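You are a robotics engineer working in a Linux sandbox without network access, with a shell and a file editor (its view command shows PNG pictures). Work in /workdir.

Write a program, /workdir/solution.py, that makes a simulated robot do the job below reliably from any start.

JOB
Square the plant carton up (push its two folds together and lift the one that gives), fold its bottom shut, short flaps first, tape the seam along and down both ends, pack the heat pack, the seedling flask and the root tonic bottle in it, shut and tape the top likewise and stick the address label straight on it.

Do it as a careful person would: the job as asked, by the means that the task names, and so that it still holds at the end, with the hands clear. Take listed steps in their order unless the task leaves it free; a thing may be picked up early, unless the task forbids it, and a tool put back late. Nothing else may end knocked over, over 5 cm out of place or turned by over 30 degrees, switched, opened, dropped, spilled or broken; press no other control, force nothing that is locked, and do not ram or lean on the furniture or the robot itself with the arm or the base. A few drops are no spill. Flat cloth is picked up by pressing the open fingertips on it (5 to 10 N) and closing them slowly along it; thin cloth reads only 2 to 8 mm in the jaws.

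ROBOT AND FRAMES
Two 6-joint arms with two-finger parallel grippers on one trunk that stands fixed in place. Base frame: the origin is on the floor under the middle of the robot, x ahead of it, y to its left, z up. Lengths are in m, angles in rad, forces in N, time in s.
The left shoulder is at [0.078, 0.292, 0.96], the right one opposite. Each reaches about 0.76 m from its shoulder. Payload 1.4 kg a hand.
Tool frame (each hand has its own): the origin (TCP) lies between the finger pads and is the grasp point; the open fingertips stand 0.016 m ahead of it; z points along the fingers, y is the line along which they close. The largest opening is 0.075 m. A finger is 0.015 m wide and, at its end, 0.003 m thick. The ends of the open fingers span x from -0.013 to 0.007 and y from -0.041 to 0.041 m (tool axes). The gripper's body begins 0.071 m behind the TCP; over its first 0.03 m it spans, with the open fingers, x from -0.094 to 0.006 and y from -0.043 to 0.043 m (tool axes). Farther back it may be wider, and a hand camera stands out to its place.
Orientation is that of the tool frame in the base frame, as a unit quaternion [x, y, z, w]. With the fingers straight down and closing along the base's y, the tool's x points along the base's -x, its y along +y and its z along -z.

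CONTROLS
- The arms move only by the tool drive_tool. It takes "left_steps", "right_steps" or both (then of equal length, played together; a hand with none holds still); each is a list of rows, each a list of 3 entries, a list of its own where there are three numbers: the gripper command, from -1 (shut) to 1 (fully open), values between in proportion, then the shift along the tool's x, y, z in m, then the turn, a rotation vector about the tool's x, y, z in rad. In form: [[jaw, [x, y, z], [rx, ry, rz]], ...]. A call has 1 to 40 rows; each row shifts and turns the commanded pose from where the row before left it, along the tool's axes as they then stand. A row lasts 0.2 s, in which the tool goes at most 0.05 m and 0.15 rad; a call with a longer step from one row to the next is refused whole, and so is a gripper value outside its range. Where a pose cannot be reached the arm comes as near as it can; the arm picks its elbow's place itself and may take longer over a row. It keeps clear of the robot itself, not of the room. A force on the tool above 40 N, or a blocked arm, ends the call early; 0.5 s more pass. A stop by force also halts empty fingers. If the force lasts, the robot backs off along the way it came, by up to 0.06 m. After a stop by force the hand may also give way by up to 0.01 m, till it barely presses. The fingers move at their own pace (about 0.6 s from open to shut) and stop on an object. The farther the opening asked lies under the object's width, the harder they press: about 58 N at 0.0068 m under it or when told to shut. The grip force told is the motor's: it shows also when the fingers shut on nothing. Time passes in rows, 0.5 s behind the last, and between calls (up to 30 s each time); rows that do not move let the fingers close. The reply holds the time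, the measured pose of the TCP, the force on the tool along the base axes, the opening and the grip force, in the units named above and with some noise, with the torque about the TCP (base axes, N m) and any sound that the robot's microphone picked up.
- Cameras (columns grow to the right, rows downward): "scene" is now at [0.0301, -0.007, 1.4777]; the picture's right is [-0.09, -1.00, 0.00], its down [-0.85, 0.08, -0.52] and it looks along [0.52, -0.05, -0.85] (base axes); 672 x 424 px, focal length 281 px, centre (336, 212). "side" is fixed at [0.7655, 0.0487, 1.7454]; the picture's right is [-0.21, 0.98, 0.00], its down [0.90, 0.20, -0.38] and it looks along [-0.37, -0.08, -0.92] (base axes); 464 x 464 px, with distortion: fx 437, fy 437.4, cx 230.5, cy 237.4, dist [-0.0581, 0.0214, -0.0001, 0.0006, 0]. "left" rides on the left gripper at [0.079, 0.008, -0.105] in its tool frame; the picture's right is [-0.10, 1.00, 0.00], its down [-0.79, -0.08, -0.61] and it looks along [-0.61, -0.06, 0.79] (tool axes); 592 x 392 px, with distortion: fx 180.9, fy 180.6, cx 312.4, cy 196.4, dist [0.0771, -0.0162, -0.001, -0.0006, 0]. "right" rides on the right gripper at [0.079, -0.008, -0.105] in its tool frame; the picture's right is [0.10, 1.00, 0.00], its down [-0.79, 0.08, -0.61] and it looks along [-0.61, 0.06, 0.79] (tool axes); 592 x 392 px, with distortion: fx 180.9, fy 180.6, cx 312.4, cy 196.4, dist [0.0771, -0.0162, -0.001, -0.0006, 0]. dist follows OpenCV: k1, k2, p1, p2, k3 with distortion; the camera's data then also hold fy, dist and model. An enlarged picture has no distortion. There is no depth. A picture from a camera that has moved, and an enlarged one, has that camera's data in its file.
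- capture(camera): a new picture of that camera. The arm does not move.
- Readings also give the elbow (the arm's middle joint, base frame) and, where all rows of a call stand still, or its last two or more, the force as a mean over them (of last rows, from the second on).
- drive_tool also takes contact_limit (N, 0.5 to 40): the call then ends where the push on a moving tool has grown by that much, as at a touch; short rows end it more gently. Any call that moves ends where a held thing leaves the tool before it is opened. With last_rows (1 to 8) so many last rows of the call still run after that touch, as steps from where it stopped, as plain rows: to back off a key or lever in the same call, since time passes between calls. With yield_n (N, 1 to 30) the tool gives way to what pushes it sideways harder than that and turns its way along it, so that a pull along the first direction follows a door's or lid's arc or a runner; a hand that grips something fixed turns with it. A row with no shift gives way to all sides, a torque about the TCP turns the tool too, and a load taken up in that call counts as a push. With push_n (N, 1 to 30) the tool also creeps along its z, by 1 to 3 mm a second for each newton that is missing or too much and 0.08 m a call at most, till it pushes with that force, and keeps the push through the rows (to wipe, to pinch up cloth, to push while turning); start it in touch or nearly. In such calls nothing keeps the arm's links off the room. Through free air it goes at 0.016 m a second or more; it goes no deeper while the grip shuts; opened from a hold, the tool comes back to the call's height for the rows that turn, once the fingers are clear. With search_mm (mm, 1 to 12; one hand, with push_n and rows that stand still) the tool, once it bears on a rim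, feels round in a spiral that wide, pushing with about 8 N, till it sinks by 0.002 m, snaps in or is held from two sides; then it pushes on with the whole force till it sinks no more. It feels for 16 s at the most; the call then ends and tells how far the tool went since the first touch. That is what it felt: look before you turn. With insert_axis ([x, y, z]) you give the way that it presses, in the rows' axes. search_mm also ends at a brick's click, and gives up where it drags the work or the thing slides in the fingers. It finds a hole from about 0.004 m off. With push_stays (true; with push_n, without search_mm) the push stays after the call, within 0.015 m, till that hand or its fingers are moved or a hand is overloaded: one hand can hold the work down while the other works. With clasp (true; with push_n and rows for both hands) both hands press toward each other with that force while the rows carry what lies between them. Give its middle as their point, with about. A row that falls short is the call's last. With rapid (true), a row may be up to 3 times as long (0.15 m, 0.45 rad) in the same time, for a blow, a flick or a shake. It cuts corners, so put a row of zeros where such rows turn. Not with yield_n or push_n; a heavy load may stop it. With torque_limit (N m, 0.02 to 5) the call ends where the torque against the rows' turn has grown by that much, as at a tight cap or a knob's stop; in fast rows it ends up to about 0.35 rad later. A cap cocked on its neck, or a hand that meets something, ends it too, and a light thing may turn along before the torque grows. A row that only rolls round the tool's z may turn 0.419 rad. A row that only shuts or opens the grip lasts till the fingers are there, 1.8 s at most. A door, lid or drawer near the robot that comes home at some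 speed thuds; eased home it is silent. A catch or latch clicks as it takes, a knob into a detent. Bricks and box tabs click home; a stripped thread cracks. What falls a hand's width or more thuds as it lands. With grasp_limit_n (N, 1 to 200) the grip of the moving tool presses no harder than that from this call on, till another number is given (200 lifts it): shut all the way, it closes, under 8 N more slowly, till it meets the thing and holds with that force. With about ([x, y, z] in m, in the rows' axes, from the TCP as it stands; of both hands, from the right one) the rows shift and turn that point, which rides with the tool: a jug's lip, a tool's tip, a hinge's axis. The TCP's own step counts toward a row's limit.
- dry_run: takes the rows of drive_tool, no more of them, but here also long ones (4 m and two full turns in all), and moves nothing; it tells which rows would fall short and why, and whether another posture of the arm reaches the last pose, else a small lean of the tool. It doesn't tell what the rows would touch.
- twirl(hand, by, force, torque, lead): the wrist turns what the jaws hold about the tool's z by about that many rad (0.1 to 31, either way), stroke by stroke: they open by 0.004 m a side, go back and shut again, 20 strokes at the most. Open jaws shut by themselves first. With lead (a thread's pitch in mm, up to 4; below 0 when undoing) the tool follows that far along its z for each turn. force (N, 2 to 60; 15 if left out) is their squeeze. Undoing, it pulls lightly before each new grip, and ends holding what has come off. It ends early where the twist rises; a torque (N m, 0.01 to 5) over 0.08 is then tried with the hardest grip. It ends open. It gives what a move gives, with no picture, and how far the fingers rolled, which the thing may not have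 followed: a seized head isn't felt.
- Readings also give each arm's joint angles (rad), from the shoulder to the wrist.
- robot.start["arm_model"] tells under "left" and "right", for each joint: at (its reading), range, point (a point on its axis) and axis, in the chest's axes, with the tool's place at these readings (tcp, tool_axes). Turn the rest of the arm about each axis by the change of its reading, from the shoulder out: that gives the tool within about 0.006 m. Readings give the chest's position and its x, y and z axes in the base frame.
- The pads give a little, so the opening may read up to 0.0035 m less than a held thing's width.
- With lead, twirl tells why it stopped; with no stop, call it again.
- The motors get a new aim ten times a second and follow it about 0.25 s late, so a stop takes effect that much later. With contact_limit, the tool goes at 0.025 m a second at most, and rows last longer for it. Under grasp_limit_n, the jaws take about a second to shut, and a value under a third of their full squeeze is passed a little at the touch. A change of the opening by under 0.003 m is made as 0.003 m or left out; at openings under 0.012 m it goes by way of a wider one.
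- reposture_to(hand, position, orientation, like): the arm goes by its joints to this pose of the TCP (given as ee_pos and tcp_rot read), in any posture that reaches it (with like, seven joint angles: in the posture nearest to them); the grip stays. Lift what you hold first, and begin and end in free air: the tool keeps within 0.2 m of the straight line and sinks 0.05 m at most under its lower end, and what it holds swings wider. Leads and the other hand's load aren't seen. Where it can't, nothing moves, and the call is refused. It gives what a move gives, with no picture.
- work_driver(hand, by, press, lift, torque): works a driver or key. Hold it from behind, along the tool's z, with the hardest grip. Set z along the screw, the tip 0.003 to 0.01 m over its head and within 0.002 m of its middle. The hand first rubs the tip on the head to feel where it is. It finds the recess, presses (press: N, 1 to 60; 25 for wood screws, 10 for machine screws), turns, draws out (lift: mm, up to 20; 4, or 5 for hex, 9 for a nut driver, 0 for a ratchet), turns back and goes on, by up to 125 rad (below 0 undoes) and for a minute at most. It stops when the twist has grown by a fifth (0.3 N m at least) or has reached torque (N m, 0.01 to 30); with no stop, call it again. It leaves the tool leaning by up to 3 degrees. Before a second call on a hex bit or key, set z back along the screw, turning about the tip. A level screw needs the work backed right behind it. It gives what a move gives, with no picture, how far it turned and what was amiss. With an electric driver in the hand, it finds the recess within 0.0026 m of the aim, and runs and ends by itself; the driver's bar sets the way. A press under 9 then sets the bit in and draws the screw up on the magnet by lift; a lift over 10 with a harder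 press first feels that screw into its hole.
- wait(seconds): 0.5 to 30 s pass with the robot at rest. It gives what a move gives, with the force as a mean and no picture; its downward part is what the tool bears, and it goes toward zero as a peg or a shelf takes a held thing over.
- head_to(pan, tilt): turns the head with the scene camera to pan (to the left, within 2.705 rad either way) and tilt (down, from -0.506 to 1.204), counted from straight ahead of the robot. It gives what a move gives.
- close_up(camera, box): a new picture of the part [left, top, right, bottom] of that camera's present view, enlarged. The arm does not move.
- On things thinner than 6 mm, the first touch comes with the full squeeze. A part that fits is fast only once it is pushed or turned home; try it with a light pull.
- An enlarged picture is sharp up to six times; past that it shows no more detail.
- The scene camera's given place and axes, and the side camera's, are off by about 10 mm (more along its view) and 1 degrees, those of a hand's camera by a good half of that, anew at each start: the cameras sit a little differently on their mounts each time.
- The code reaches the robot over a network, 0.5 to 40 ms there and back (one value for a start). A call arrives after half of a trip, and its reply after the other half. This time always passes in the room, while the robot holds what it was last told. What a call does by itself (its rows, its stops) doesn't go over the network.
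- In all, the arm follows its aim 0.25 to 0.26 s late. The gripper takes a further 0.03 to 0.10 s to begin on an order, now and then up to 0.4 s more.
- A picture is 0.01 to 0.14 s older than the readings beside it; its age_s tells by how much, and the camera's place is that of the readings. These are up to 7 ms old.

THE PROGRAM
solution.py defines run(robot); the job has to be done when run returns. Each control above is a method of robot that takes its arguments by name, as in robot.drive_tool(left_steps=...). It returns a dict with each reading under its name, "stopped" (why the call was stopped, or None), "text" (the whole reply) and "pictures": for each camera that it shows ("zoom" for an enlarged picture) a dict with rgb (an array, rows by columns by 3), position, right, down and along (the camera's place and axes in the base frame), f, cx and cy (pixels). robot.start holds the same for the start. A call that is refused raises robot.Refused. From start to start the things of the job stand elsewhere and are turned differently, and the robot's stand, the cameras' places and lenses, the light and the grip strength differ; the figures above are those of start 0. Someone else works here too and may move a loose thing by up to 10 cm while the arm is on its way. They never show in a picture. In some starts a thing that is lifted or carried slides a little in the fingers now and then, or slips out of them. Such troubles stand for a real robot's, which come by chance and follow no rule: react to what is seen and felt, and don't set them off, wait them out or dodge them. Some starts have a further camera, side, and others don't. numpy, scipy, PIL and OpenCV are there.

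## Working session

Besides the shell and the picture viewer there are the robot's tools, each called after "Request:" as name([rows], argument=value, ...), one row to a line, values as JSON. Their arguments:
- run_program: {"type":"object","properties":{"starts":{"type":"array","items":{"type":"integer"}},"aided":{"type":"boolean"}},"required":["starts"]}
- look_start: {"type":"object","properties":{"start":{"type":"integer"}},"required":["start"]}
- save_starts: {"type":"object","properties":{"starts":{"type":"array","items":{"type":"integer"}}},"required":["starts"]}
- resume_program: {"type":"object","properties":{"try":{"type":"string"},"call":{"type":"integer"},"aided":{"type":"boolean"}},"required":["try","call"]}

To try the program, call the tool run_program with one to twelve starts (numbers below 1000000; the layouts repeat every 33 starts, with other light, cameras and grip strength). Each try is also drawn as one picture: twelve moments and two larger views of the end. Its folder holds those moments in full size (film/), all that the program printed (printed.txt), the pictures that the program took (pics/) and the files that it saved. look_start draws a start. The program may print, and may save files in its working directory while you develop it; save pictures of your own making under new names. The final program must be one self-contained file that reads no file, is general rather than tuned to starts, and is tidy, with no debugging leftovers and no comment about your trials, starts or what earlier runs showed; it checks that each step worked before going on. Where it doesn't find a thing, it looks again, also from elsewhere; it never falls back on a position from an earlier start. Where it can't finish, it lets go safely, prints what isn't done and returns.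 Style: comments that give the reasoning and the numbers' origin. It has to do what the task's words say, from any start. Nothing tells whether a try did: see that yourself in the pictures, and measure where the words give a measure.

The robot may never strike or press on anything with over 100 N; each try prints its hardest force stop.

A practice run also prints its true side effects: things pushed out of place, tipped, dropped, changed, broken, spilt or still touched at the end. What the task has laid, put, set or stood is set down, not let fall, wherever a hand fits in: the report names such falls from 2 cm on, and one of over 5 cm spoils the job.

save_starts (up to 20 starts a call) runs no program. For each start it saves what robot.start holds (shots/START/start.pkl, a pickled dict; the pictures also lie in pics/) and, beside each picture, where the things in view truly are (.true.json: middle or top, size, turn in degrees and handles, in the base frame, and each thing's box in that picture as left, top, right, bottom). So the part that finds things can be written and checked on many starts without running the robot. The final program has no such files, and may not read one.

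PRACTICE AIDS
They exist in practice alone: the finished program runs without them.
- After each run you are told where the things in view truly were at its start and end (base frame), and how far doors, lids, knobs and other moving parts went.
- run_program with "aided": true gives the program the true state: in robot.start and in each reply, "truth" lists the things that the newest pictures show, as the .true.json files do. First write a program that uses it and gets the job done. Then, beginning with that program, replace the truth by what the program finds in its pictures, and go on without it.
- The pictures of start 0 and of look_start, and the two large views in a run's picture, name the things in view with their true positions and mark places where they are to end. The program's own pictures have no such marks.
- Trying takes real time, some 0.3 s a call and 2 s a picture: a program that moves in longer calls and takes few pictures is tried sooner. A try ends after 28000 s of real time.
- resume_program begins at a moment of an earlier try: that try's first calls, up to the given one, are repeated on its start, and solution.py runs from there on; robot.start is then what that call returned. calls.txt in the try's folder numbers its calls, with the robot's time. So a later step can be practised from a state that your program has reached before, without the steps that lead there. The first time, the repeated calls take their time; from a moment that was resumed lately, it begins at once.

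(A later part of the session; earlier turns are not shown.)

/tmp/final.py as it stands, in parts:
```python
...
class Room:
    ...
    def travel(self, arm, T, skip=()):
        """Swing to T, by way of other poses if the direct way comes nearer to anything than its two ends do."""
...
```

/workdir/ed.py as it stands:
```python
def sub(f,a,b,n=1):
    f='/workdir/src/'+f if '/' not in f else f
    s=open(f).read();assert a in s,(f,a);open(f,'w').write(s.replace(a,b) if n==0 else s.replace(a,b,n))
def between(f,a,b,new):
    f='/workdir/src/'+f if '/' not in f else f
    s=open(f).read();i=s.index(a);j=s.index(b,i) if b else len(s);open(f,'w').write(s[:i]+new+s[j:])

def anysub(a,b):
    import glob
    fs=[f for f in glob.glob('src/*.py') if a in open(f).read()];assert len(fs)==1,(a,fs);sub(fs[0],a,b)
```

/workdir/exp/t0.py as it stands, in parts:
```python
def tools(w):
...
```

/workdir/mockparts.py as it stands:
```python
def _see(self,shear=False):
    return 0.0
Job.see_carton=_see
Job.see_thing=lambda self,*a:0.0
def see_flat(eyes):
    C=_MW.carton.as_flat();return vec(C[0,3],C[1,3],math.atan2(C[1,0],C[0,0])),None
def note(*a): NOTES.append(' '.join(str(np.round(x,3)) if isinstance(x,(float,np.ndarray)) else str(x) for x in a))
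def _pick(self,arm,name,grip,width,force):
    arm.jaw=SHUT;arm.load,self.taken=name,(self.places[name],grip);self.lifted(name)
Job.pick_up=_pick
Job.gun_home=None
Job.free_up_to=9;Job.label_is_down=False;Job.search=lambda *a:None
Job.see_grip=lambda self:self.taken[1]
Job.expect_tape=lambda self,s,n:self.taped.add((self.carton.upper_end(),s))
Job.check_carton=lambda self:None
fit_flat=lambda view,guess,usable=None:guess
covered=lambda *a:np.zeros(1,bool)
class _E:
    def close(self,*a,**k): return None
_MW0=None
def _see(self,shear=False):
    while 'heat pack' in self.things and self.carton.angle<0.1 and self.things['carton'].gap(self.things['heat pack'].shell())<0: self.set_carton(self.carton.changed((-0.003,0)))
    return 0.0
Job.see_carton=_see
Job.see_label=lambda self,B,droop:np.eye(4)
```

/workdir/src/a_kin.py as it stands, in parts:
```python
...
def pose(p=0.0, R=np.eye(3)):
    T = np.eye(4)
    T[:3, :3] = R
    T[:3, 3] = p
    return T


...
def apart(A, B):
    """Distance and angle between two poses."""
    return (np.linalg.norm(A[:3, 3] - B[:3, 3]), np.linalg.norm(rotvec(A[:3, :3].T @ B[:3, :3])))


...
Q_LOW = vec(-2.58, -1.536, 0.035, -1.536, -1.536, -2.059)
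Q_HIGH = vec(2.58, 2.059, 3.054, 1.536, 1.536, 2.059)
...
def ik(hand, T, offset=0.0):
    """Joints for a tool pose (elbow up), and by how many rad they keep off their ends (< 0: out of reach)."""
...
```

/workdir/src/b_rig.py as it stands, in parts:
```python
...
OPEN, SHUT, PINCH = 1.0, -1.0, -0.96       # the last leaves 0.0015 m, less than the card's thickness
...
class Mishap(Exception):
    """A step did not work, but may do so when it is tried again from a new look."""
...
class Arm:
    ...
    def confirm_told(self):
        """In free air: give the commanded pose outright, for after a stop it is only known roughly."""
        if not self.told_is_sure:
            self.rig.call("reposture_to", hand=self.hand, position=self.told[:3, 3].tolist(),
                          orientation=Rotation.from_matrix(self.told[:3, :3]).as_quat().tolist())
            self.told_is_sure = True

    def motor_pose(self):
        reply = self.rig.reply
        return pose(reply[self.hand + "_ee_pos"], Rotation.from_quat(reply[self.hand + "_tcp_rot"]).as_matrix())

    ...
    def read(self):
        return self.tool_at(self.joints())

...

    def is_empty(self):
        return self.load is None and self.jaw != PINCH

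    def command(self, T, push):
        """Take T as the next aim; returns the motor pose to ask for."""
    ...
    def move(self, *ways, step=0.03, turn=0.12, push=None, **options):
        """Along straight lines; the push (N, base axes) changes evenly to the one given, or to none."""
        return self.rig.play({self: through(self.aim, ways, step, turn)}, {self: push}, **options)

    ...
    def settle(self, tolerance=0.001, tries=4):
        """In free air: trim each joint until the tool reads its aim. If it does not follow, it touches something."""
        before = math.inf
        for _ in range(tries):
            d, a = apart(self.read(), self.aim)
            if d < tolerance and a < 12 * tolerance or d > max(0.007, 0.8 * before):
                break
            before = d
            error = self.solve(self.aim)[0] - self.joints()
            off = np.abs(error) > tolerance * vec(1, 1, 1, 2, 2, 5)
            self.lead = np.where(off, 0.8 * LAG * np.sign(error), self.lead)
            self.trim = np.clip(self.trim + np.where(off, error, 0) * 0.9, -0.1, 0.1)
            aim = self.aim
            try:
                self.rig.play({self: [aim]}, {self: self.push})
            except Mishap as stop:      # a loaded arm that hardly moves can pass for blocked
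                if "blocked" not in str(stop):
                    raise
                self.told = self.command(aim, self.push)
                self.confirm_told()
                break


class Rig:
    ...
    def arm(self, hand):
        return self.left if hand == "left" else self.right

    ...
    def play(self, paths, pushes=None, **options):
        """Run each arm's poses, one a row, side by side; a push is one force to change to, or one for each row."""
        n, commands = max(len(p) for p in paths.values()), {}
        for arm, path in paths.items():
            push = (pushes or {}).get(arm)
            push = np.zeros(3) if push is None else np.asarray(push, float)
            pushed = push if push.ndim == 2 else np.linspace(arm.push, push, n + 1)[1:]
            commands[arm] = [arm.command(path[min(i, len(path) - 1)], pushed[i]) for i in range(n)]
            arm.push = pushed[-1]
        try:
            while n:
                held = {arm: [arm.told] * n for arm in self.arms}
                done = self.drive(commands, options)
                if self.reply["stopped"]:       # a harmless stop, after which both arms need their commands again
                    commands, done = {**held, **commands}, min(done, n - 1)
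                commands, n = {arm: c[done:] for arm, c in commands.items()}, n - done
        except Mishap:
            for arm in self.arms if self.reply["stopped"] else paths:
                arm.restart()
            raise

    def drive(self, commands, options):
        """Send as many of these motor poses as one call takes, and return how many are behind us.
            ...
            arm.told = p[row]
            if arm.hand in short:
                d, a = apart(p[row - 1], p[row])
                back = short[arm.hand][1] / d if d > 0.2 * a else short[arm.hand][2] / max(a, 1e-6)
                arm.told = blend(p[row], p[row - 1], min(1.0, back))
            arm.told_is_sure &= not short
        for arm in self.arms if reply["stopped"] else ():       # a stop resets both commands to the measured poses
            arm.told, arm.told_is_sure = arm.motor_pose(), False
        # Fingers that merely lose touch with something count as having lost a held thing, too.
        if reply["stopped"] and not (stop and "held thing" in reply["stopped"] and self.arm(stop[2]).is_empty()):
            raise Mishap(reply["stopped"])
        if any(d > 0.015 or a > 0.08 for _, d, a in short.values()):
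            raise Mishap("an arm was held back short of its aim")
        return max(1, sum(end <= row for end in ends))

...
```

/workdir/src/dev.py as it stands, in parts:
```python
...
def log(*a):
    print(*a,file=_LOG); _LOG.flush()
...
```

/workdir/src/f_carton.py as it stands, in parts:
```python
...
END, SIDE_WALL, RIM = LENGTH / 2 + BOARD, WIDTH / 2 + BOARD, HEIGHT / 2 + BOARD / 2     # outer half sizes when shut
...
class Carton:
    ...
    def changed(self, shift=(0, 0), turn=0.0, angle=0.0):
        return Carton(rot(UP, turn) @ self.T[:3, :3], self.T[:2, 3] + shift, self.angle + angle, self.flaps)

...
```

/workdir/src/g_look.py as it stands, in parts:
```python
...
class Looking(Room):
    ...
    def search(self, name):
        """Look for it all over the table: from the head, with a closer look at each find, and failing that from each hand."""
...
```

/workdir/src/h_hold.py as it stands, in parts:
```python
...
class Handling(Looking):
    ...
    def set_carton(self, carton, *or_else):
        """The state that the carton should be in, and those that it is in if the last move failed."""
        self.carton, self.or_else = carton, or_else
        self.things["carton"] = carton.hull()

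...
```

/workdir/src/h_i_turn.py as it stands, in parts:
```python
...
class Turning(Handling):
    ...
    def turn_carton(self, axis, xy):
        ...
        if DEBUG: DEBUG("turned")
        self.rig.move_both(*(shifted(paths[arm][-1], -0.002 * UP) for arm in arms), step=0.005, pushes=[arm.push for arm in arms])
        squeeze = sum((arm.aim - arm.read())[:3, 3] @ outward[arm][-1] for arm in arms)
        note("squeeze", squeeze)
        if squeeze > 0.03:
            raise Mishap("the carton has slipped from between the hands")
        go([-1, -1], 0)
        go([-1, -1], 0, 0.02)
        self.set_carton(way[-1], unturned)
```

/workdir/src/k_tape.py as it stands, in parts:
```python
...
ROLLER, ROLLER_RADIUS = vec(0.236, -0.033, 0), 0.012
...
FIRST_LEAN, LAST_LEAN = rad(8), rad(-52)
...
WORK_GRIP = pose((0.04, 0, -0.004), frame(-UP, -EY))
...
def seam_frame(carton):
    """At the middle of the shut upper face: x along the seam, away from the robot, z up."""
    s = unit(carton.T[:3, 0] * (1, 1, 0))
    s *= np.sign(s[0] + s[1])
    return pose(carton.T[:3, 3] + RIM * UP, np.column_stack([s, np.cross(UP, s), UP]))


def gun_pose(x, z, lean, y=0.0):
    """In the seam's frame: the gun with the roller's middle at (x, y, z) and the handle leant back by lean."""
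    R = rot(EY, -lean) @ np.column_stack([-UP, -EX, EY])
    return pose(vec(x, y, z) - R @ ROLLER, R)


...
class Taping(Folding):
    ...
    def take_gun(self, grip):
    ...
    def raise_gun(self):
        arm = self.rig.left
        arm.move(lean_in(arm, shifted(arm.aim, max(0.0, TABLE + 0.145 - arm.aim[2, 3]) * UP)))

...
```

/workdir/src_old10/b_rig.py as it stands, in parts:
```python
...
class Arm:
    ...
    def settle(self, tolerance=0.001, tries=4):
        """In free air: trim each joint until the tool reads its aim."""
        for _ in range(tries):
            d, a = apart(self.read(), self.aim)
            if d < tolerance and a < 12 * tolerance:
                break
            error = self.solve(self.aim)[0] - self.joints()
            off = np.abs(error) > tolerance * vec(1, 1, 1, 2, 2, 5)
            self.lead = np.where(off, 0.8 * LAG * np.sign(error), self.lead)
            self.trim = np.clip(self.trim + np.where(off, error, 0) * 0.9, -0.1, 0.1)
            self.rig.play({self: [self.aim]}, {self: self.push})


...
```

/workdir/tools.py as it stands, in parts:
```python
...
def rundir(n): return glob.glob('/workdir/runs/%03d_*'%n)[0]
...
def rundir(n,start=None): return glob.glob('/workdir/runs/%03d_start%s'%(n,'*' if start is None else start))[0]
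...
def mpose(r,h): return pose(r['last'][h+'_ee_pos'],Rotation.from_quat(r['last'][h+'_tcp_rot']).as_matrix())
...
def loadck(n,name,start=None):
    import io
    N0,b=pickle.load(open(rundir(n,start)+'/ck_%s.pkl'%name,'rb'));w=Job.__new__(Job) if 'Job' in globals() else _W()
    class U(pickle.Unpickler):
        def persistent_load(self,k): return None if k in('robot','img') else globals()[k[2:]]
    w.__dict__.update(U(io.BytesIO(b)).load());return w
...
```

```bash
cd /workdir && ./tl 128 207 296 324 bw lw | cut -c1-170 | tail -22; grep -n "^79[89]\|^81[0-4]\|^827" runs/128_start216/calls.txt | cut -c1-420; cat > /tmp/t.py <<'EOF'
exec(open('/workdir/tools.py').read())
rec=pickle.load(open(rundir(128,216)+'/rec.pkl','rb'))
for r in rec:
    if r['n'] in (799,811,814,827):
        print(r['n'],{k:(str(v)[:200]) for k,v in r.items() if k not in('last','args','pics','truth')});print(r['last']['left_joint angles'],r['last']['left_elbow'],r['last']['right_ee_pos'])
        if r['n']!=799: print(r['args'])
EOF
python3 /tmp/t.py
```

```text
298  l1 0.517 0.326 0.785 F[1,1,1] o74 C 0.517 0.176 0.742 y-90 t0 
299  l1 0.512 0.323 0.783 F[0,0,-2] o74 C 0.517 0.176 0.742 y-90 t0 
300  l1 0.517 0.326 0.787 F[-6,-3,0] o74 C 0.517 0.176 0.742 y-90 t0 
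301  l1 0.521 0.325 0.783 F[-3,-1,1] o74 C 0.517 0.176 0.742 y-90 t0 
302  l18 0.513 0.206 0.774 F[5,3,-5] o74 C 0.517 0.082 0.742 y-90 t0 
303  l3 0.514 0.223 0.815 F[0,0,-3] o74 C 0.517 0.081 0.742 y-90 t0 
304  l14 0.260 0.542 1.008 F[5,6,4] o74 C 0.517 0.081 0.742 y-90 t0 
306  l24 0.471 0.208 0.889 F[-3,1,5] o51 C 0.517 0.081 0.742 y-90 t0 
307  r31 0.483 -0.071 0.894 F[-1,0,5] o50 C 0.517 0.081 0.742 y-90 t0 
309  l2 0.474 0.202 0.872 F[-4,-1,4] o51 r2 0.485 -0.064 0.879 F[-4,-2,1] o50 C 0.517 0.082 0.742 y-90 t0 
310  r1 0.481 -0.063 0.872 F[2,-1,-4] o50 C 0.517 0.082 0.742 y-90 t0 
311  r1 0.483 -0.064 0.875 F[-3,0,1] o50 C 0.517 0.082 0.742 y-90 t0 
312  r1 0.483 -0.062 0.877 F[0,0,-3] o50 C 0.517 0.082 0.742 y-90 t0 
313  l2 0.475 0.200 0.872 F[2,2,-3] o50 r2 0.487 -0.058 0.878 F[-1,-3,1] o50 C 0.520 0.080 0.742 y-89 t0 
314  l2 0.473 0.195 0.872 F[2,10,-2] o50 r2 0.484 -0.052 0.881 F[-1,-11,2] o50 C 0.519 0.065 0.742 y-90 t0 
315  l14 0.493 0.174 0.971 F[-6,5,-1] o51 r14 0.500 -0.072 0.977 F[-5,-9,-1] o50 C 0.457 0.044 0.844 y-91 t34 
316  l12 0.528 0.152 0.917 F[-11,4,0] o51 r12 0.539 -0.091 0.925 F[-6,-6,0] o50 C 0.409 0.020 0.890 y-87 t91 
317  l5 0.529 0.152 0.906 F[6,13,0] o51 r5 0.541 -0.092 0.910 F[-1,-8,3] o50 C 0.411 0.021 0.877 y-87 t90 
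318  l2 0.529 0.154 0.906 F[-2,0,0] o51 r2 0.539 -0.096 0.908 F[-8,2,-1] o50 C 0.410 0.021 0.876 y-88 t90 
319  l2 0.531 0.174 0.909 F[-8,-4,2] o51 r2 0.537 -0.114 0.902 F[-8,3,0] o50 C 0.410 0.020 0.871 y-87 t90 
320  l19 0.261 0.544 1.006 F[6,5,4] o51 C 0.410 0.020 0.871 y-87 t90 
321  r25 0.254 -0.551 1.006 F[4,-4,4] o50 C 0.410 0.020 0.871 y-87 t90 
798:798 1355.0 s drive_tool
799:799 1360.9 s drive_tool
810:810 1379.1 s reposture_to
811:811 1380.4 s drive_tool
812:812 1380.4 s close_up
813:813 1382.0 s wait
814:814 1383.3 s drive_tool
827:827 1405.3 s drive_tool
799 {'n': '799', 'name': 'drive_tool', 'aim': "{'left': array([[ 0.1146,  0.8153,  0.5675,  0.267 ],\n       [ 0.079 ,  0.562 , -0.8234, -0.0841],\n       [-0.9903,  0.1392,  0.    ,  1.0657],\n       [ 0.    ,  0.    ,  0.    ,  1.    ]]), 'right': ", 'told': "{'left': array([[ 0.173 ,  0.1484,  0.9737,  0.3238],\n       [-0.3966,  0.9154, -0.069 ,  0.198 ],\n       [-0.9016, -0.3742,  0.2172,  1.2937],\n       [ 0.    ,  0.    ,  0.    ,  1.    ]]), 'right': ", 'r': '{\'stopped\': \'stopped in row 24 (left hand): the arm was blocked; the commanded pose is now the measured one\', \'text\': "time: 1360.9\\nleft_ee_pos: [0.2659, -0.0746, 1.0475]\\nleft_tcp_rot: [0.386, 0.617'}
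[1.166, -0.197, 0.0, 2.475, -0.646, 1.785, -0.155] [0.0469, 0.3289, 1.219] [0.475, 0.0611, 0.9633]
811 {'n': '811', 'name': 'drive_tool', 'aim': "{'left': array([[ 0.0772,  0.8296,  0.553 ,  0.2185],\n       [ 0.1201,  0.5429, -0.8312, -0.0365],\n       [-0.9898,  0.1306, -0.0578,  1.1593],\n       [ 0.    ,  0.    ,  0.    ,  1.    ]]), 'right': ", 'told': "{'left': array([[ 0.1816,  0.8091,  0.559 ,  0.2101],\n       [-0.0522,  0.5756, -0.8161, -0.0302],\n       [-0.982 ,  0.119 ,  0.1468,  1.2206],\n       [ 0.    ,  0.    ,  0.    ,  1.    ]]), 'right': ", 'r': '{\'stopped\': \'stopped in row 1 (left hand): the arm was blocked; the commanded pose is now the measured one\', \'text\': "time: 1380.4\\nleft_ee_pos: [0.1972, -0.0286, 1.1776]\\nleft_tcp_rot: [0.394, 0.575,'}
[1.361, -0.595, 0.0, 2.265, -0.129, 1.925, -0.206] [0.0327, 0.4249, 1.179] [0.2576, -0.5391, 1.0145]
{'left_steps': [[-1.0, [0.0, 0.0, 0.0], [0.0, 0.0, 0.0]]]}
814 {'n': '814', 'name': 'drive_tool', 'aim': "{'left': array([[ 0.1058,  0.8435,  0.5266,  0.205 ],\n       [ 0.1464,  0.5106, -0.8472, -0.0313],\n       [-0.9835,  0.1667, -0.0695,  1.1503],\n       [ 0.    ,  0.    ,  0.    ,  1.    ]]), 'right': ", 'told': "{'left': array([[ 0.1788,  0.8259,  0.5347,  0.1972],\n       [ 0.0801,  0.5295, -0.8445, -0.0286],\n       [-0.9806,  0.1938,  0.0285,  1.1776],\n       [ 0.    ,  0.    ,  0.    ,  1.    ]]), 'right': ", 'r': '{\'stopped\': \'stopped in row 1 (left hand): the arm was blocked; the commanded pose is now the measured one\', \'text\': "time: 1383.3\\nleft_ee_pos: [0.1974, -0.028, 1.1646]\\nleft_tcp_rot: [0.409, 0.581, '}
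[1.361, -0.592, 0.0, 2.281, -0.108, 1.923, -0.215] [0.034, 0.4239, 1.179] [0.2577, -0.539, 1.0145]
{'left_steps': [[-1.0, [-0.03219579588103283, 0.007550334143369253, -0.0013727243275567236], [-0.022809749331174883, -0.10196963352297893, -0.03729979648377894]]]}
827 {'n': '827', 'name': 'drive_tool', 'aim': "{'left': array([[ 0.9401, -0.3409, -0.    ,  0.1858],\n       [-0.3409, -0.9401,  0.    ,  0.6725],\n       [ 0.    , -0.    , -1.    ,  0.765 ],\n       [ 0.    ,  0.    ,  0.    ,  1.    ]]), 'right': ", 'told': "{'left': array([[ 0.9124, -0.4034, -0.0695,  0.151 ],\n       [-0.3941, -0.9116,  0.1167,  0.7157],\n       [-0.1104, -0.0791, -0.9907,  0.7785],\n       [ 0.    ,  0.    ,  0.    ,  1.    ]]), 'right': ", 'r': '{\'stopped\': \'stopped in row 1 (left hand): the force on the tool passed its limit at 40 N (the readings are from after the stop); the commanded pose is now the measured one\', \'text\': "time: 1405.3\\nle'}
[-1.386, 0.714, 0.0, 1.747, 0.658, 1.557, 1.321] [0.095, 0.4901, 1.16] [0.2576, -0.5391, 1.0145]
{'left_steps': [[1.0, [0.0, 0.0, 0.0], [0.0, 0.0, 0.0]]]}
```

```bash
cd /workdir && cat > /tmp/t.py <<'EOF'
exec(open('/workdir/tools.py').read())
import re
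for R in sorted(glob.glob('runs/1[01][0-9]_*')+glob.glob('runs/12*_*')):
    try: rec=pickle.load(open(R+'/rec.pkl','rb'))
    except Exception: continue
    for p,r in zip(rec,rec[1:]):
        st=r['r'].get('stopped') if isinstance(r.get('r'),dict) else None
        if st and 'blocked' in st:
            h='left' if 'left hand' in st else 'right'
            rows=r['args'].get(h+'_steps',[]);T=r['told'][h].copy();row=int(re.search(r'row (\d+)',st)[1])
            for j,s,w in rows[:row]: T=T@pose(s,Rotation.from_rotvec(w).as_matrix())
            b=mpose(p,h);a=mpose(r,h)
            print(R[5:],r['n'],h[0],'row %d/%d'%(row,len(rows)),'before %.3f %.2f'%apart(b,r['told'][h]),'after %.3f %.2f'%apart(a,T),'op %.3f'%r['last'][h+'_opening'],np.round(a[:3,3],2),np.round(r['last'][h+'_joint angles'],2),np.round(r['last'][h+'_contact_force']))
EOF
python3 /tmp/t.py | cut -c1-200
```

```text
101_start68 411 r row 2/2 before 0.080 0.24 after 0.126 0.41 op 0.056 [0.51 0.04 0.96] [0.65 0.56 0.   1.36 0.36 1.59 0.03] [-3. -2. -1.]
101_start68 479 l row 1/1 before 0.054 0.18 after 0.092 0.30 op 0.022 [ 0.28 -0.07  1.1 ] [ 1.03 -0.26  0.    2.34 -0.48  1.53 -0.09] [-1.  1. -1.]
101_start69 369 r row 2/2 before 0.098 0.30 after 0.139 0.45 op 0.050 [0.5  0.07 0.96] [0.7  0.57 0.   1.38 0.28 1.6  0.  ] [1. 1. 1.]
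101_start69 818 r row 2/2 before 0.103 0.30 after 0.145 0.45 op 0.052 [0.5  0.08 0.89] [ 0.71  0.68  0.    1.51  0.05  1.59 -0.01] [ 0. -0.  0.]
101_start72 323 r row 3/3 before 0.013 0.02 after 0.122 0.34 op 0.075 [0.52 0.11 0.77] [ 0.67  1.16  0.    0.97  0.33  1.26 -0.33] [ 0.  0. -0.]
101_start72 345 r row 3/3 before 0.013 0.02 after 0.123 0.34 op 0.075 [0.52 0.11 0.77] [ 0.68  1.16  0.    0.97  0.33  1.27 -0.33] [1. 0. 0.]
101_start72 367 r row 3/3 before 0.013 0.02 after 0.122 0.34 op 0.075 [0.52 0.11 0.77] [ 0.65  1.22  0.    0.85  0.46  1.13 -0.52] [ 1.  1. -0.]
101_start72 440 r row 3/3 before 0.013 0.02 after 0.122 0.33 op 0.075 [0.52 0.11 0.77] [ 0.65  1.21  0.    0.87  0.46  1.13 -0.52] [0. 1. 0.]
101_start73 360 r row 2/2 before 0.098 0.31 after 0.136 0.45 op 0.051 [0.5  0.05 0.95] [ 0.66  0.58  0.    1.39  0.33  1.55 -0.04] [ 1. -0.  2.]
101_start73 724 r row 2/2 before 0.089 0.26 after 0.136 0.42 op 0.057 [0.5  0.07 0.88] [ 0.69  0.68  0.    1.5   0.12  1.52 -0.05] [4. 4. 2.]
122_start181 614 l row 16/32 before 0.015 0.05 after 0.124 0.31 op 0.022 [0.59 0.58 0.91] [-0.7   1.31  0.    0.26  1.06  0.9   0.89] [-5. -1. -4.]
122_start181 658 r row 18/18 before 0.089 0.24 after 0.045 0.14 op 0.075 [0.53 0.06 0.9 ] [ 0.43  1.33  0.    0.29  1.06  0.51 -0.87] [ 3.  2. -2.]
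122_start181 711 r row 1/1 before 0.045 0.13 after 0.087 0.26 op 0.075 [0.54 0.06 0.92] [ 0.42  1.3   0.    0.29  1.04  0.48 -0.89] [4. 4. 2.]
122_start181 760 r row 2/2 before 0.070 0.20 after 0.096 0.29 op 0.054 [0.56 0.08 0.94] [ 0.65  0.99  0.    0.71  0.65  1.53 -0.04] [-10.  -8.  -2.]
128_start216 799 l row 24/24 before 0.039 0.16 after 0.078 0.27 op 0.022 [ 0.27 -0.07  1.05] [ 1.17 -0.2   0.    2.48 -0.65  1.78 -0.16] [ 3. -1. -2.]
128_start216 811 l row 1/1 before 0.018 0.05 after 0.045 0.14 op 0.022 [ 0.2  -0.03  1.18] [ 1.36 -0.6   0.    2.26 -0.13  1.92 -0.21] [ 1.  2. -2.]
128_start216 814 l row 1/1 before 0.000 0.00 after 0.046 0.16 op 0.022 [ 0.2  -0.03  1.16] [ 1.36 -0.59  0.    2.28 -0.11  1.92 -0.22] [ 1. -0. -1.]
```

```bash
cd /workdir && cat mk; cat md; sed -n 60,121p src/dev.py; cat exp/all.py
```

```text
#!/usr/bin/env python3
# usage: mk exp/file.py [RUN ckpt]  -> dev solution.py (optionally with the state of a checkpoint)
import sys,glob,pickle,os
os.chdir('/workdir')
s=''.join(open(f).read() for f in sorted(glob.glob('src/[a-y]_*.py')))+open('src/dev.py').read()
if len(sys.argv)>2:
    d=glob.glob('runs/%03d_start%s'%(int(sys.argv[2]),sys.argv[4] if len(sys.argv)>4 else '*'))[0];b=open(d+'/ck_%s.pkl'%sys.argv[3],'rb').read()
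    s+='_STATE=%r\n'%b; print('resume try',d,'call',pickle.loads(b)[0])
s+=open(sys.argv[1]).read()
compile(s,'solution.py','exec');open('solution.py','w').write(s)
#!/bin/bash
# ./md RUN START CKPT COUNT "tag tag" ["FOCUS,SPAN,CAMS"] : dev build that runs COUNT steps from a checkpoint with snapshots
cp exp/deb.py /tmp/deb.py
echo "COUNT=$4;TAGS='$5 mishap'.split()" >> /tmp/deb.py
[ -n "$6" ] && echo "FOCUS,SPAN,CAMS=$6" >> /tmp/deb.py
./mk /tmp/deb.py $1 $3 $2
    return r
class W: pass
import io
class _P(pickle.Pickler):
    def persistent_id(self,o):
        if o is _W.rig.robot: return 'robot'
        if isinstance(o,type) and globals().get(o.__name__) is o and o.__name__ in _OWN: return 'c:'+o.__name__
        if isinstance(o,np.ndarray) and o.ndim==3 and o.dtype==np.uint8: return 'img'
def _load(b,robot):
    class U(pickle.Unpickler):
        def persistent_load(self,k): return robot if k=='robot' else None if k=='img' else globals()[k[2:]]
    return U(io.BytesIO(b)).load()
def ckpt(w,name):
    reply=w.rig.reply;w.rig.reply={k:v for k,v in reply.items() if k not in('pictures','arm_model','truth','text')}
    f=io.BytesIO();_P(f,4).dump(w.__dict__);w.rig.reply=reply
    pickle.dump((ncall(),f.getvalue()),open('ck_%s.pkl'%name,'wb'))
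    log('CKPT',name,ncall())
_OWN=('Carton','Thing','Room','Rig','Arm','Eyes','View','Job')
def run(robot):
    global _N0
    w=Job.__new__(Job) if 'Job' in globals() else W()
    if _STATE:
        w.lost=None
        _N0,b=pickle.loads(_STATE);w.__dict__.update(_load(b,robot))
        if 'left_ee_pos' in robot.start: w.rig.reply=robot.start
    elif 'Job' in globals(): w.__init__(robot)
    else:
        w.rig=Rig(robot); w.eyes=Eyes(w.rig)
    global _W; _W=w
    try: main(w)
    except Exception:
        import traceback; log(traceback.format_exc()); print('EXC',traceback.format_exc().strip().split(chr(10))[-1][:100])
    finally: dump()
_NAMES={'heat pack':'heat pack','seedling flask':'flask','root tonic bottle':'bottle','address label':'label','green tape gun':'gun'}
def aided(w): return 'truth' in w.rig.robot.start or any('truth' in r['r'] for r in _REC)
def tt(w):
    if not aided(w): return
    t=truth(w.rig);tr(w.rig)
    log('   I',' '.join('%s %s y%.0f t%.0f;'%(n,np.round(t[k]['handles'][0] if n=='gun' else t[k]['centre'],3).tolist(),t[k]['yaw'],t[k].get('tilt',0)) for k,n in _NAMES.items() if k in t))
Failed=Mishap
from scipy.optimize import least_squares
def joints_of(hand, reading):
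    s, r = SIDE[hand], reading
    return vec(-s * r[0], r[1], r[3], r[4], s * (r[5] - math.pi / 2), -s * r[6])


def reading_of(hand, q):
    s = SIDE[hand]
    return [float(v) for v in (-s * q[0], q[1], 0.0, q[2], q[3], s * q[4] + math.pi / 2, -s * q[5])]


def on_plane(self, pixels, z):
    d = self.rays(pixels)
    return self.T[:3, 3] + d * ((z - self.T[2, 3]) / d[..., 2:])
View.on_plane=on_plane
def rays(self, pixels):
    n = (np.asarray(pixels, float) - self.c) / self.f
    if self.dist is not None:
        n = cv2.undistortPoints(n.reshape(-1, 1, 2), np.eye(3), self.dist).reshape(n.shape)
    return np.concatenate([n, np.ones_like(n[..., :1])], -1) @ self.T[:3, :3].T

View.rays=rays
def main(w):
    global DEBUG
    DEBUG=lambda tag: (snap(w.rig,tag,(0.46,0.15,0.8),0.3,('scene',)),tt(w)) if tag=='mishap' else tgun(w) if tag=='grip' else tt(w) if tag in('hooked','pinned','bent') else (snap(w.rig,tag,w.rig.left.aim[:3,3],0.1,('scene',)),tt(w)) if tag in('nudge','nudged') else (snap(w.rig,tag,w.rig.right.aim[:3,3],0.1,('scene','right')),tt(w)) if tag=='hover' else None
    if not hasattr(w,'next'):
        w.prepare();w.next=0;tt(w);ckpt(w,'0')
    steps=w.steps()
    while w.next<min(len(steps),LAST):
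        log('=====',w.next,steps[w.next][0],'cpu %.0f'%_time.process_time())
        try: w.do(*steps[w.next][1:]);w.next+=1
        finally: snap(w.rig,'step%d'%w.next,(0.46,0.12,0.8),0.27,('scene',));tt(w)
        ckpt(w,str(w.next))
def tgun(w):
    if not aided(w): return
    t=truth(w.rig).get('green tape gun')
    log('   G',t and {k:t[k] for k in t if k in('centre','handles','yaw','tilt')},'tool',w.rig.left.read()[:3,3])
LAST=99
```

```bash
cd /workdir && cat > exp/rp.py <<'EOF'
def main(w):
    rig=w.rig;arm=rig.left
    def show(t): log(t,'told',arm.told[:3,3],'read',arm.motor_pose()[:3,3],'dev %.3f %.3f'%apart(arm.told,arm.motor_pose()),rig.reply['stopped'])
    w.take_gun(WORK_GRIP);w.raise_gun();show('raised')
    A=arm.aim
    near=seam_frame(w.carton)@gun_pose(-END-ROLLER_RADIUS-0.05,0.05,FIRST_LEAN)@WORK_GRIP
    for k in range(2):
        try:
            w.travel(arm,near);show('near')
            arm.told_is_sure=False;arm.confirm_told();show('repostured')
            for i in range(3):
                arm.move(arm.aim);show('zero')
            w.travel(arm,A);show('back')
            arm.told_is_sure=False;arm.confirm_told();show('repostured')
            arm.move(arm.aim);show('zero')
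        except Mishap as e: show('MISHAP %s'%e)
EOF
./mk exp/rp.py 128 7 216
```

```text
resume try runs/128_start216 call 773
```

Request:
resume_program(try="runs/128_start216", call=773, aided=true)

```text
start 216: the program ran to its end; ended at 1321 s after 15 calls; force stops 0; side effects: mo gun is still touched; picture: runs/129_start216/film.png
truly, at the start (base frame, m): heat pack middle [0.587, 0.308, 0.751], turned -7.0 degrees; plant carton inside top [0.426, 0.137, 0.818], turned -100.0 degrees; seedling flask middle [0.386, 0.306, 0.779], turned 151.0 degrees; root tonic bottle middle [0.68, 0.108, 0.781], turned -26.0 degrees; address label middle [0.424, -0.217, 0.815], turned -93.0 degrees; plant carton back bottom flap middle [0.355, -0.002, 0.751], turned to 0.0 degrees (shut 90.0, open 0.0); plant carton left bottom flap middle [0.392, 0.179, 0.748], turned to 0.0 degrees (shut 90.0, open 0.0); plant carton front bottom flap middle [0.382, 0.146, 0.742], turned to 0.0 degrees (shut 90.0, open 0.0); plant carton back wall middle [0.447, -0.019, 0.751], turned to 178.0 degrees (shut 90.0, open 0.0); plant carton left wall middle [0.481, 0.163, 0.748], turned to 2.0 degrees (shut 90.0, open 0.0); label feeder middle [0.45, -0.219, 0.777], turned -93.0 degrees; plant carton back top flap middle [0.539, -0.036, 0.751], turned to 0.0 degrees (shut 90.0, open 0.0); green tape gun middle [0.499, 0.428, 0.769], turned -2.0 degrees; plant carton left top flap middle [0.569, 0.147, 0.748], turned to 0.0 degrees (shut 90.0, open 0.0); plant carton front top flap middle [0.567, 0.111, 0.742], turned to 0.0 degrees (shut 90.0, open 0.0)
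truly, at the end (base frame, m): plant carton middle [0.396, 0.107, 0.871], turned -145.0 degrees; heat pack middle [0.558, 0.438, 0.751], turned 17.0 degrees; plant carton inside top [0.44, 0.045, 0.921], turned -145.0 degrees; seedling flask middle [0.339, 0.44, 0.779], turned -180.0 degrees; root tonic bottle middle [0.44, 0.44, 0.781], turned 12.0 degrees; address label middle [0.424, -0.217, 0.815], turned -93.0 degrees; green tape gun middle [0.236, -0.088, 1.1], turned 42.0 degrees; plant carton right bottom flap middle [0.378, -0.001, 0.921], turned to 93.0 degrees (shut 90.0, open 0.0); plant carton back bottom flap middle [0.465, -0.001, 0.956], turned to 40.5 degrees (shut 90.0, open 0.0); plant carton right wall middle [0.347, -0.022, 0.871], turned to 87.5 degrees (shut 90.0, open 0.0); plant carton front bottom flap middle [0.41, 0.087, 0.956], turned to 39.9 degrees (shut 90.0, open 0.0); pot deck middle [0.518, -0.545, 0.754], turned -2.0 degrees; parts block middle [0.408, -0.77, 0.748], turned -90.0 degrees; plant carton back wall middle [0.48, -0.022, 0.871], turned to 92.5 degrees (shut 90.0, open 0.0); level float middle [0.408, -0.813, 0.789], turned -90.0 degrees; plant carton left bottom flap middle [0.497, 0.087, 0.922], turned to 91.3 degrees (shut 90.0, open 0.0)
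truly, parts that move: plant carton back bottom flap turns from 90 (shut) to 0 (open) degrees: 0 at the start, -21.1 to 71.8 on the way, 40.5 at the end; plant carton left bottom flap turns from 90 (shut) to 0 (open) degrees: 0 at the start, 0 to 154.7 on the way, 91.3 at the end; plant carton front bottom flap turns from 90 (shut) to 0 (open) degrees: 0 at the start, -1.4 to 70.5 on the way, 39.9 at the end; plant carton back wall turns from 90 (shut) to 0 (open) degrees: 178 at the start, 45 to 178 on the way, 92.5 at the end; plant carton left wall turns from 90 (shut) to 0 (open) degrees: 2 at the start, 2 to 135 on the way, 87.5 at the end; plant carton back top flap turns from 90 (shut) to 0 (open) degrees: 0 at the start, 0 to 4.7 on the way, 0.7 at the end; plant carton left top flap turns from 90 (shut) to 0 (open) degrees: 0 at the start, -0.1 to 0 on the way, -0.1 at the end; plant carton front top flap turns from 90 (shut) to 0 (open) degrees: 0 at the start, -1.1 to 6 on the way, 1.4 at the end
```

```bash
cd /workdir && W=200 ./lv 129 | tail -20
```

```text
[778] last look gun 0.651685393258427 0.005439276274215131
[779] close in [-0.0005 -0.0012  0.0004]
[784] pick gun 0.0218 0.022
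raised told [0.1873 0.7008 0.9093] read [0.1753 0.6917 0.8857] dev 0.028 0.074 None
  !! call 787 drive_tool stopped in row 40 (left hand): the arm was blocked; the commanded pose is now the measured one []
MISHAP stopped in row 40 (left hand): the arm was blocked; the commanded pose is now the measured one told [ 0.2982 -0.0868  1.242 ] read [ 0.2982 -0.0868  1.242 ] dev 0.000 0.000 stopped in row 40 (l
  !! call 788 drive_tool stopped in row 5 (left hand): the arm was blocked; the commanded pose is now the measured one []
MISHAP stopped in row 5 (left hand): the arm was blocked; the commanded pose is now the measured one told [ 0.2368 -0.1032  1.1865] read [ 0.2368 -0.1032  1.1865] dev 0.000 0.000 stopped in row 5 (lef
```

```bash
cd /workdir && cat > /tmp/t.py <<'EOF'
exec(open('/workdir/tools.py').read())
rec=pickle.load(open(rundir(129)+'/rec.pkl','rb'))
for r in rec[-3:]:
    T=r['told']['left'].copy()
    for j,s,w in r['args'].get('left_steps',[]): T=T@pose(s,Rotation.from_rotvec(w).as_matrix())
    print(r['n'],'told q',ik('left',T)[0],T[:3,3],'\n   meas q',ik('left',mpose(r,'left'))[0],apart(T,mpose(r,'left')))
    print(r['r']['text'][:900].replace('\n',' | '))
w=loadck(128,'7',216);print(w.rig.left.offset,Q_LOW,Q_HIGH)
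EOF
python3 /tmp/t.py; ls runs/129_start216/film | tail -3
```

```text
786 told q [ 1.3815  0.4943  1.4988  1.0066 -0.0404 -1.3521] [0.1873 0.7008 0.9093] 
   meas q [ 1.388   0.5206  1.5422  0.9946  0.0043 -1.3484] (np.float64(0.028040779085456005), np.float64(0.07360192427159244))
time: 1306.9 | left_ee_pos: [0.1753, 0.6917, 0.8857] | left_tcp_rot: [0.979, -0.201, -0.003, -0.042] | left_contact_force: [-0.1, -3.8, -6.5] | left_wrist_torque: [0.17, 0.27, 0.05] | left_opening: 0.0218 | left_gripper_force: 58.2 | left_joint angles: [-1.389, 0.52, 0.0, 1.543, 0.995, 1.574, 1.347] | left_elbow: [0.087, 0.449, 1.189] | right_ee_pos: [0.2648, -0.5448, 0.9995] | right_tcp_rot: [0.438, 0.888, -0.028, 0.135] | right_contact_force: [-1.6, 3.2, -1.5] | right_wrist_torque: [-0.06, -0.04, -0.01] | right_opening: 0.02 | right_gripper_force: 0.1 | right_joint angles: [-0.911, 0.101, 0.0, 1.632, 1.141, 1.504, 0.016] | right_elbow: [0.089, -0.337, 1.2229] | left joints allow a turn about the tool's z of: [3.491, -0.698] | chest position: [-0.0, 0.0001, 0.96] | chest axes: [[1.0, 0.0, 0.0], [0.0, 1.0, -0.0001], [0.0, 0.0001, 1.0]] | head pan, tilt: [0.098, 0.998]
787 told q [-1.0753 -0.2612  1.7541 -0.2499  0.2003 -0.1975] [ 0.2867 -0.0677  1.33  ] 
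   meas q [-1.074  -0.1978  1.7768 -0.0437  0.1967 -0.1739] (np.float64(0.09074518647613661), np.float64(0.297935408053462))
time: 1319.0 | left_ee_pos: [0.2982, -0.0868, 1.242] | left_tcp_rot: [0.237, 0.653, -0.363, 0.621] | left_contact_force: [1.1, -0.1, -1.7] | left_wrist_torque: [-0.02, -0.14, -0.01] | left_opening: 0.0218 | left_gripper_force: 58.1 | left_joint angles: [1.073, -0.197, 0.0, 1.777, -0.044, 1.768, 0.173] | left_elbow: [0.045, 0.3281, 1.219] | right_ee_pos: [0.2652, -0.5448, 1.0] | right_tcp_rot: [0.438, 0.888, -0.028, 0.135] | right_contact_force: [0.0, 0.1, 0.3] | right_wrist_torque: [0.0, 0.03, -0.01] | right_opening: 0.02 | right_gripper_force: 0.1 | right_joint angles: [-0.911, 0.101, 0.0, 1.63, 1.141, 1.503, 0.016] | right_elbow: [0.089, -0.337, 1.2229] | left joints allow a turn about the tool's z of: [2.094, -1.745] | chest position: [-0.0, -0.0, 0.96] | chest axes: [[1.0, 0.0, 0.0], [0.0, 1.0, 0.0], [0.0, 0.0, 1.0]] | head pan, tilt: [0.098, 0.998] | stops so far: 1 | stopped in row 40 (left hand): the arm was blocked; the co
788 told q [-1.3128 -0.3154  2.0737 -0.4236  0.3606  0.2113] [ 0.2323 -0.089   1.2354] 
   meas q [-1.3065 -0.2559  2.0872 -0.3443  0.345   0.2212] (np.float64(0.051099514088448754), np.float64(0.1564111003845529))
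time: 1321.1 | left_ee_pos: [0.2368, -0.1032, 1.1865] | left_tcp_rot: [0.37, 0.569, -0.275, 0.681] | left_contact_force: [0.4, 1.3, -1.7] | left_wrist_torque: [-0.07, 0.02, -0.03] | left_opening: 0.0218 | left_gripper_force: 58.1 | left_joint angles: [1.306, -0.255, 0.0, 2.086, -0.342, 1.915, -0.22] | left_elbow: [0.0481, 0.345, 1.2148] | right_ee_pos: [0.2654, -0.5447, 1.0] | right_tcp_rot: [0.438, 0.889, -0.028, 0.135] | right_contact_force: [-0.2, 0.0, -0.3] | right_wrist_torque: [0.02, -0.02, 0.02] | right_opening: 0.02 | right_gripper_force: 0.0 | right_joint angles: [-0.909, 0.101, 0.0, 1.63, 1.143, 1.503, 0.016] | right_elbow: [0.089, -0.337, 1.2229] | left joints allow a turn about the tool's z of: [1.745, -2.094] | chest position: [-0.0, -0.0, 0.96] | chest axes: [[1.0, 0.0, 0.0], [0.0, 1.0, 0.0], [0.0, 0.0, 1.0]] | head pan, tilt: [0.098, 0.998] | stops so far: 2 | stopped in row 5 (left hand): the arm was blocked; the c
[-0.0002  0.0078  0.0162  0.0804 -0.0088 -0.0631] [-2.58  -1.536  0.035 -1.536 -1.536 -2.059] [2.58  2.059 3.054 1.536 1.536 2.059]
09_950s.png
10_1177s.png
11_1321s.png
```

```bash
cd /workdir && cat > /tmp/e.py <<'EOF'
exec(open('/workdir/ed.py').read())
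sub('b_rig.py','''            aim = self.aim
            try:
                self.rig.play({self: [aim]}, {self: self.push})
            except Mishap as stop:      # a loaded arm that hardly moves can pass for blocked
                if "blocked" not in str(stop):
                    raise
                self.told = self.command(aim, self.push)
                self.confirm_told()
                break
''','''            self.rig.play({self: [self.aim]}, {self: self.push})
''')
sub('b_rig.py','''                done = self.drive(commands, options)
                if self.reply["stopped"]:       # a harmless stop, after which both arms need their commands again
                    commands, done = {**held, **commands}, min(done, n - 1)
''','''                done = self.drive(commands, options)
                if stop := self.reply["stopped"]:       # a harmless one, after which both arms need their commands again
                    commands, done = {**held, **commands}, min(done, n - 1)
                    if "blocked" in stop:
                        self.left.told = commands[self.left][done]
                        self.left.confirm_told()
                        if done == n - 1:
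                            del commands[self.left]
''')
sub('b_rig.py','''        # Fingers that merely lose touch with something count as having lost a held thing, too.
        if reply["stopped"] and not (stop and "held thing" in reply["stopped"] and self.arm(stop[2]).is_empty()):
            raise Mishap(reply["stopped"])
''','''        if reply["stopped"] and not (stop and self.arm(stop[2]).is_false_alarm(reply["stopped"], poses, row)):
            raise Mishap(reply["stopped"])
''')
sub('b_rig.py','''    def is_empty(self):
        return self.load is None and self.jaw != PINCH
''','''    def is_false_alarm(self, stop, poses, row):
        """Empty fingers that lose touch with something pass for having lost it, and an arm that sags under the gun for blocked."""
        if "blocked" in stop:
            return self.load == "gun" and not self.push.any() and row == len(poses[self]) - 1 and apart(self.motor_pose(), poses[self][row])[0] < 0.11
        return "held thing" in stop and self.load is None and self.jaw != PINCH
''')
EOF
python3 /tmp/e.py; grep -n "is_empty" src/*.py; ./mk exp/rp.py 128 7 216
```

```text
resume try runs/128_start216 call 773
```

Request:
resume_program(try="runs/128_start216", call=773)

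```text
start 216: the program ran to its end; ended at 1379 s after 46 calls; force stops 0; side effects: mo gun is still touched; picture: runs/130_start216/film.png
truly, at the start (base frame, m): heat pack middle [0.587, 0.308, 0.751], turned -7.0 degrees; plant carton inside top [0.426, 0.137, 0.818], turned -100.0 degrees; seedling flask middle [0.386, 0.306, 0.779], turned 151.0 degrees; root tonic bottle middle [0.68, 0.108, 0.781], turned -26.0 degrees; address label middle [0.424, -0.217, 0.815], turned -93.0 degrees; plant carton back bottom flap middle [0.355, -0.002, 0.751], turned to 0.0 degrees (shut 90.0, open 0.0); plant carton left bottom flap middle [0.392, 0.179, 0.748], turned to 0.0 degrees (shut 90.0, open 0.0); plant carton front bottom flap middle [0.382, 0.146, 0.742], turned to 0.0 degrees (shut 90.0, open 0.0); plant carton back wall middle [0.447, -0.019, 0.751], turned to 178.0 degrees (shut 90.0, open 0.0); plant carton left wall middle [0.481, 0.163, 0.748], turned to 2.0 degrees (shut 90.0, open 0.0); label feeder middle [0.45, -0.219, 0.777], turned -93.0 degrees; plant carton back top flap middle [0.539, -0.036, 0.751], turned to 0.0 degrees (shut 90.0, open 0.0); green tape gun middle [0.499, 0.428, 0.769], turned -2.0 degrees; plant carton left top flap middle [0.569, 0.147, 0.748], turned to 0.0 degrees (shut 90.0, open 0.0); plant carton front top flap middle [0.567, 0.111, 0.742], turned to 0.0 degrees (shut 90.0, open 0.0)
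truly, at the end (base frame, m): plant carton middle [0.396, 0.107, 0.871], turned -145.0 degrees; heat pack middle [0.558, 0.438, 0.751], turned 17.0 degrees; plant carton inside top [0.44, 0.045, 0.921], turned -145.0 degrees; seedling flask middle [0.339, 0.44, 0.779], turned -180.0 degrees; root tonic bottle middle [0.44, 0.44, 0.781], turned 12.0 degrees; address label middle [0.424, -0.217, 0.815], turned -93.0 degrees; green tape gun middle [0.254, 0.675, 0.88], turned -20.0 degrees; pot deck middle [0.518, -0.545, 0.754], turned -2.0 degrees; parts block middle [0.408, -0.77, 0.748], turned -90.0 degrees; level float middle [0.408, -0.813, 0.789], turned -90.0 degrees; level tube middle [0.408, -0.862, 0.78], turned -90.0 degrees; label feeder middle [0.45, -0.219, 0.777], turned -93.0 degrees
truly, parts that move: plant carton back bottom flap turns from 90 (shut) to 0 (open) degrees: 0 at the start, 0 to 40.5 on the way, 40.5 at the end; plant carton left bottom flap turns from 90 (shut) to 0 (open) degrees: 0 at the start, 0 to 91.3 on the way, 91.3 at the end; plant carton front bottom flap turns from 90 (shut) to 0 (open) degrees: 0 at the start, 0 to 39.9 on the way, 39.9 at the end; plant carton back wall turns from 90 (shut) to 0 (open) degrees: 178 at the start, 92.5 to 178 on the way, 92.5 at the end; plant carton left wall turns from 90 (shut) to 0 (open) degrees: 2 at the start, 2 to 2 on the way, 2 at the end; plant carton back top flap turns from 90 (shut) to 0 (open) degrees: 0 at the start, 0 to 0 on the way, 0 at the end; plant carton left top flap turns from 90 (shut) to 0 (open) degrees: 0 at the start, 0 to 0 on the way, 0 at the end; plant carton front top flap turns from 90 (shut) to 0 (open) degrees: 0 at the start, 0 to 0 on the way, 0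 at the end
```

```bash
cd /workdir && W=170 ./lv 130 | tail -30
```

```text
[778] last look gun 0.651685393258427 0.00497119059216682
[779] close in [-0.001  -0.0013 -0.0001]
[784] pick gun 0.0218 0.022
raised told [0.1873 0.7008 0.9093] read [0.1747 0.6917 0.885 ] dev 0.029 0.070 None
  !! call 787 drive_tool stopped in row 40 (left hand): the arm was blocked; the commanded pose is now the measured one []
near told [ 0.2323 -0.089   1.2354] read [ 0.2351 -0.0974  1.1895] dev 0.047 0.155 None
repostured told [ 0.2323 -0.089   1.2354] read [ 0.2346 -0.0972  1.1898] dev 0.046 0.156 None
  !! call 791 drive_tool stopped in row 1 (left hand): the arm was blocked; the commanded pose is now the measured one []
zero told [ 0.2323 -0.089   1.2354] read [ 0.235  -0.0963  1.1859] dev 0.050 0.160 None
  !! call 794 drive_tool stopped in row 1 (left hand): the arm was blocked; the commanded pose is now the measured one []
zero told [ 0.2323 -0.089   1.2354] read [ 0.235  -0.0968  1.1803] dev 0.056 0.173 None
  !! call 797 drive_tool stopped in row 1 (left hand): the arm was blocked; the commanded pose is now the measured one []
zero told [ 0.2323 -0.089   1.2354] read [ 0.2344 -0.0959  1.1804] dev 0.055 0.174 None
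back told [0.1787 0.6957 0.895 ] read [0.1703 0.6943 0.8859] dev 0.012 0.056 None
repostured told [0.1787 0.6957 0.895 ] read [0.1704 0.6944 0.8862] dev 0.012 0.055 None
zero told [0.1787 0.6957 0.895 ] read [0.1704 0.6944 0.8861] dev 0.012 0.055 None
near told [ 0.2323 -0.089   1.2354] read [ 0.235  -0.0977  1.1882] dev 0.048 0.157 None
repostured told [ 0.2323 -0.089   1.2354] read [ 0.2349 -0.0979  1.188 ] dev 0.048 0.157 None
  !! call 807 drive_tool stopped in row 1 (left hand): the arm was blocked; the commanded pose is now the measured one []
zero told [ 0.2323 -0.089   1.2354] read [ 0.2343 -0.0964  1.1848] dev 0.051 0.161 None
  !! call 810 drive_tool stopped in row 1 (left hand): the arm was blocked; the commanded pose is now the measured one []
zero told [ 0.2323 -0.089   1.2354] read [ 0.2345 -0.0968  1.1783] dev 0.058 0.177 None
  !! call 813 drive_tool stopped in row 1 (left hand): the arm was blocked; the commanded pose is now the measured one []
zero told [ 0.2323 -0.089   1.2354] read [ 0.2345 -0.0974  1.1788] dev 0.057 0.176 None
back told [0.1787 0.6957 0.895 ] read [0.1701 0.6967 0.8896] dev 0.010 0.054 None
repostured told [0.1787 0.6957 0.895 ] read [0.1714 0.6958 0.8891] dev 0.009 0.052 None
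zero told [0.1787 0.6957 0.895 ] read [0.1705 0.6955 0.889 ] dev 0.010 0.052 None
```

```bash
cd /workdir && cat > /tmp/e.py <<'EOF'
exec(open('/workdir/ed.py').read())
sub('h_i_turn.py','''        self.set_carton(way[-1], unturned)
''','''        self.set_carton(way[-1].changed(angle=math.pi / 2 - way[-1].angle), way[-1], unturned)      # standing, a sheared tube springs square
''')
EOF
python3 /tmp/e.py; cat exp/deb.py; ./md 128 216 7 3 ""
```

```text
def main(w):
    global DEBUG
    DEBUG=lambda tag: (snap(w.rig,tag,FOCUS,SPAN,CAMS),st(tag),tt(w)) if tag in TAGS else None
    steps=w.steps();last=w.next+COUNT
    while w.next<min(len(steps),last):
        log('=====',w.next,steps[w.next][0],'cpu %.0f'%_time.process_time())
        try: w.do(*steps[w.next][1:]);w.next+=1
        finally: snap(w.rig,'step%d'%w.next,(0.46,0.12,0.8),0.27,('scene',));tt(w)
        ckpt(w,str(w.next))
FOCUS,SPAN,CAMS=(0.5,0.03,0.85),0.22,('scene',)
resume try runs/128_start216 call 773
```

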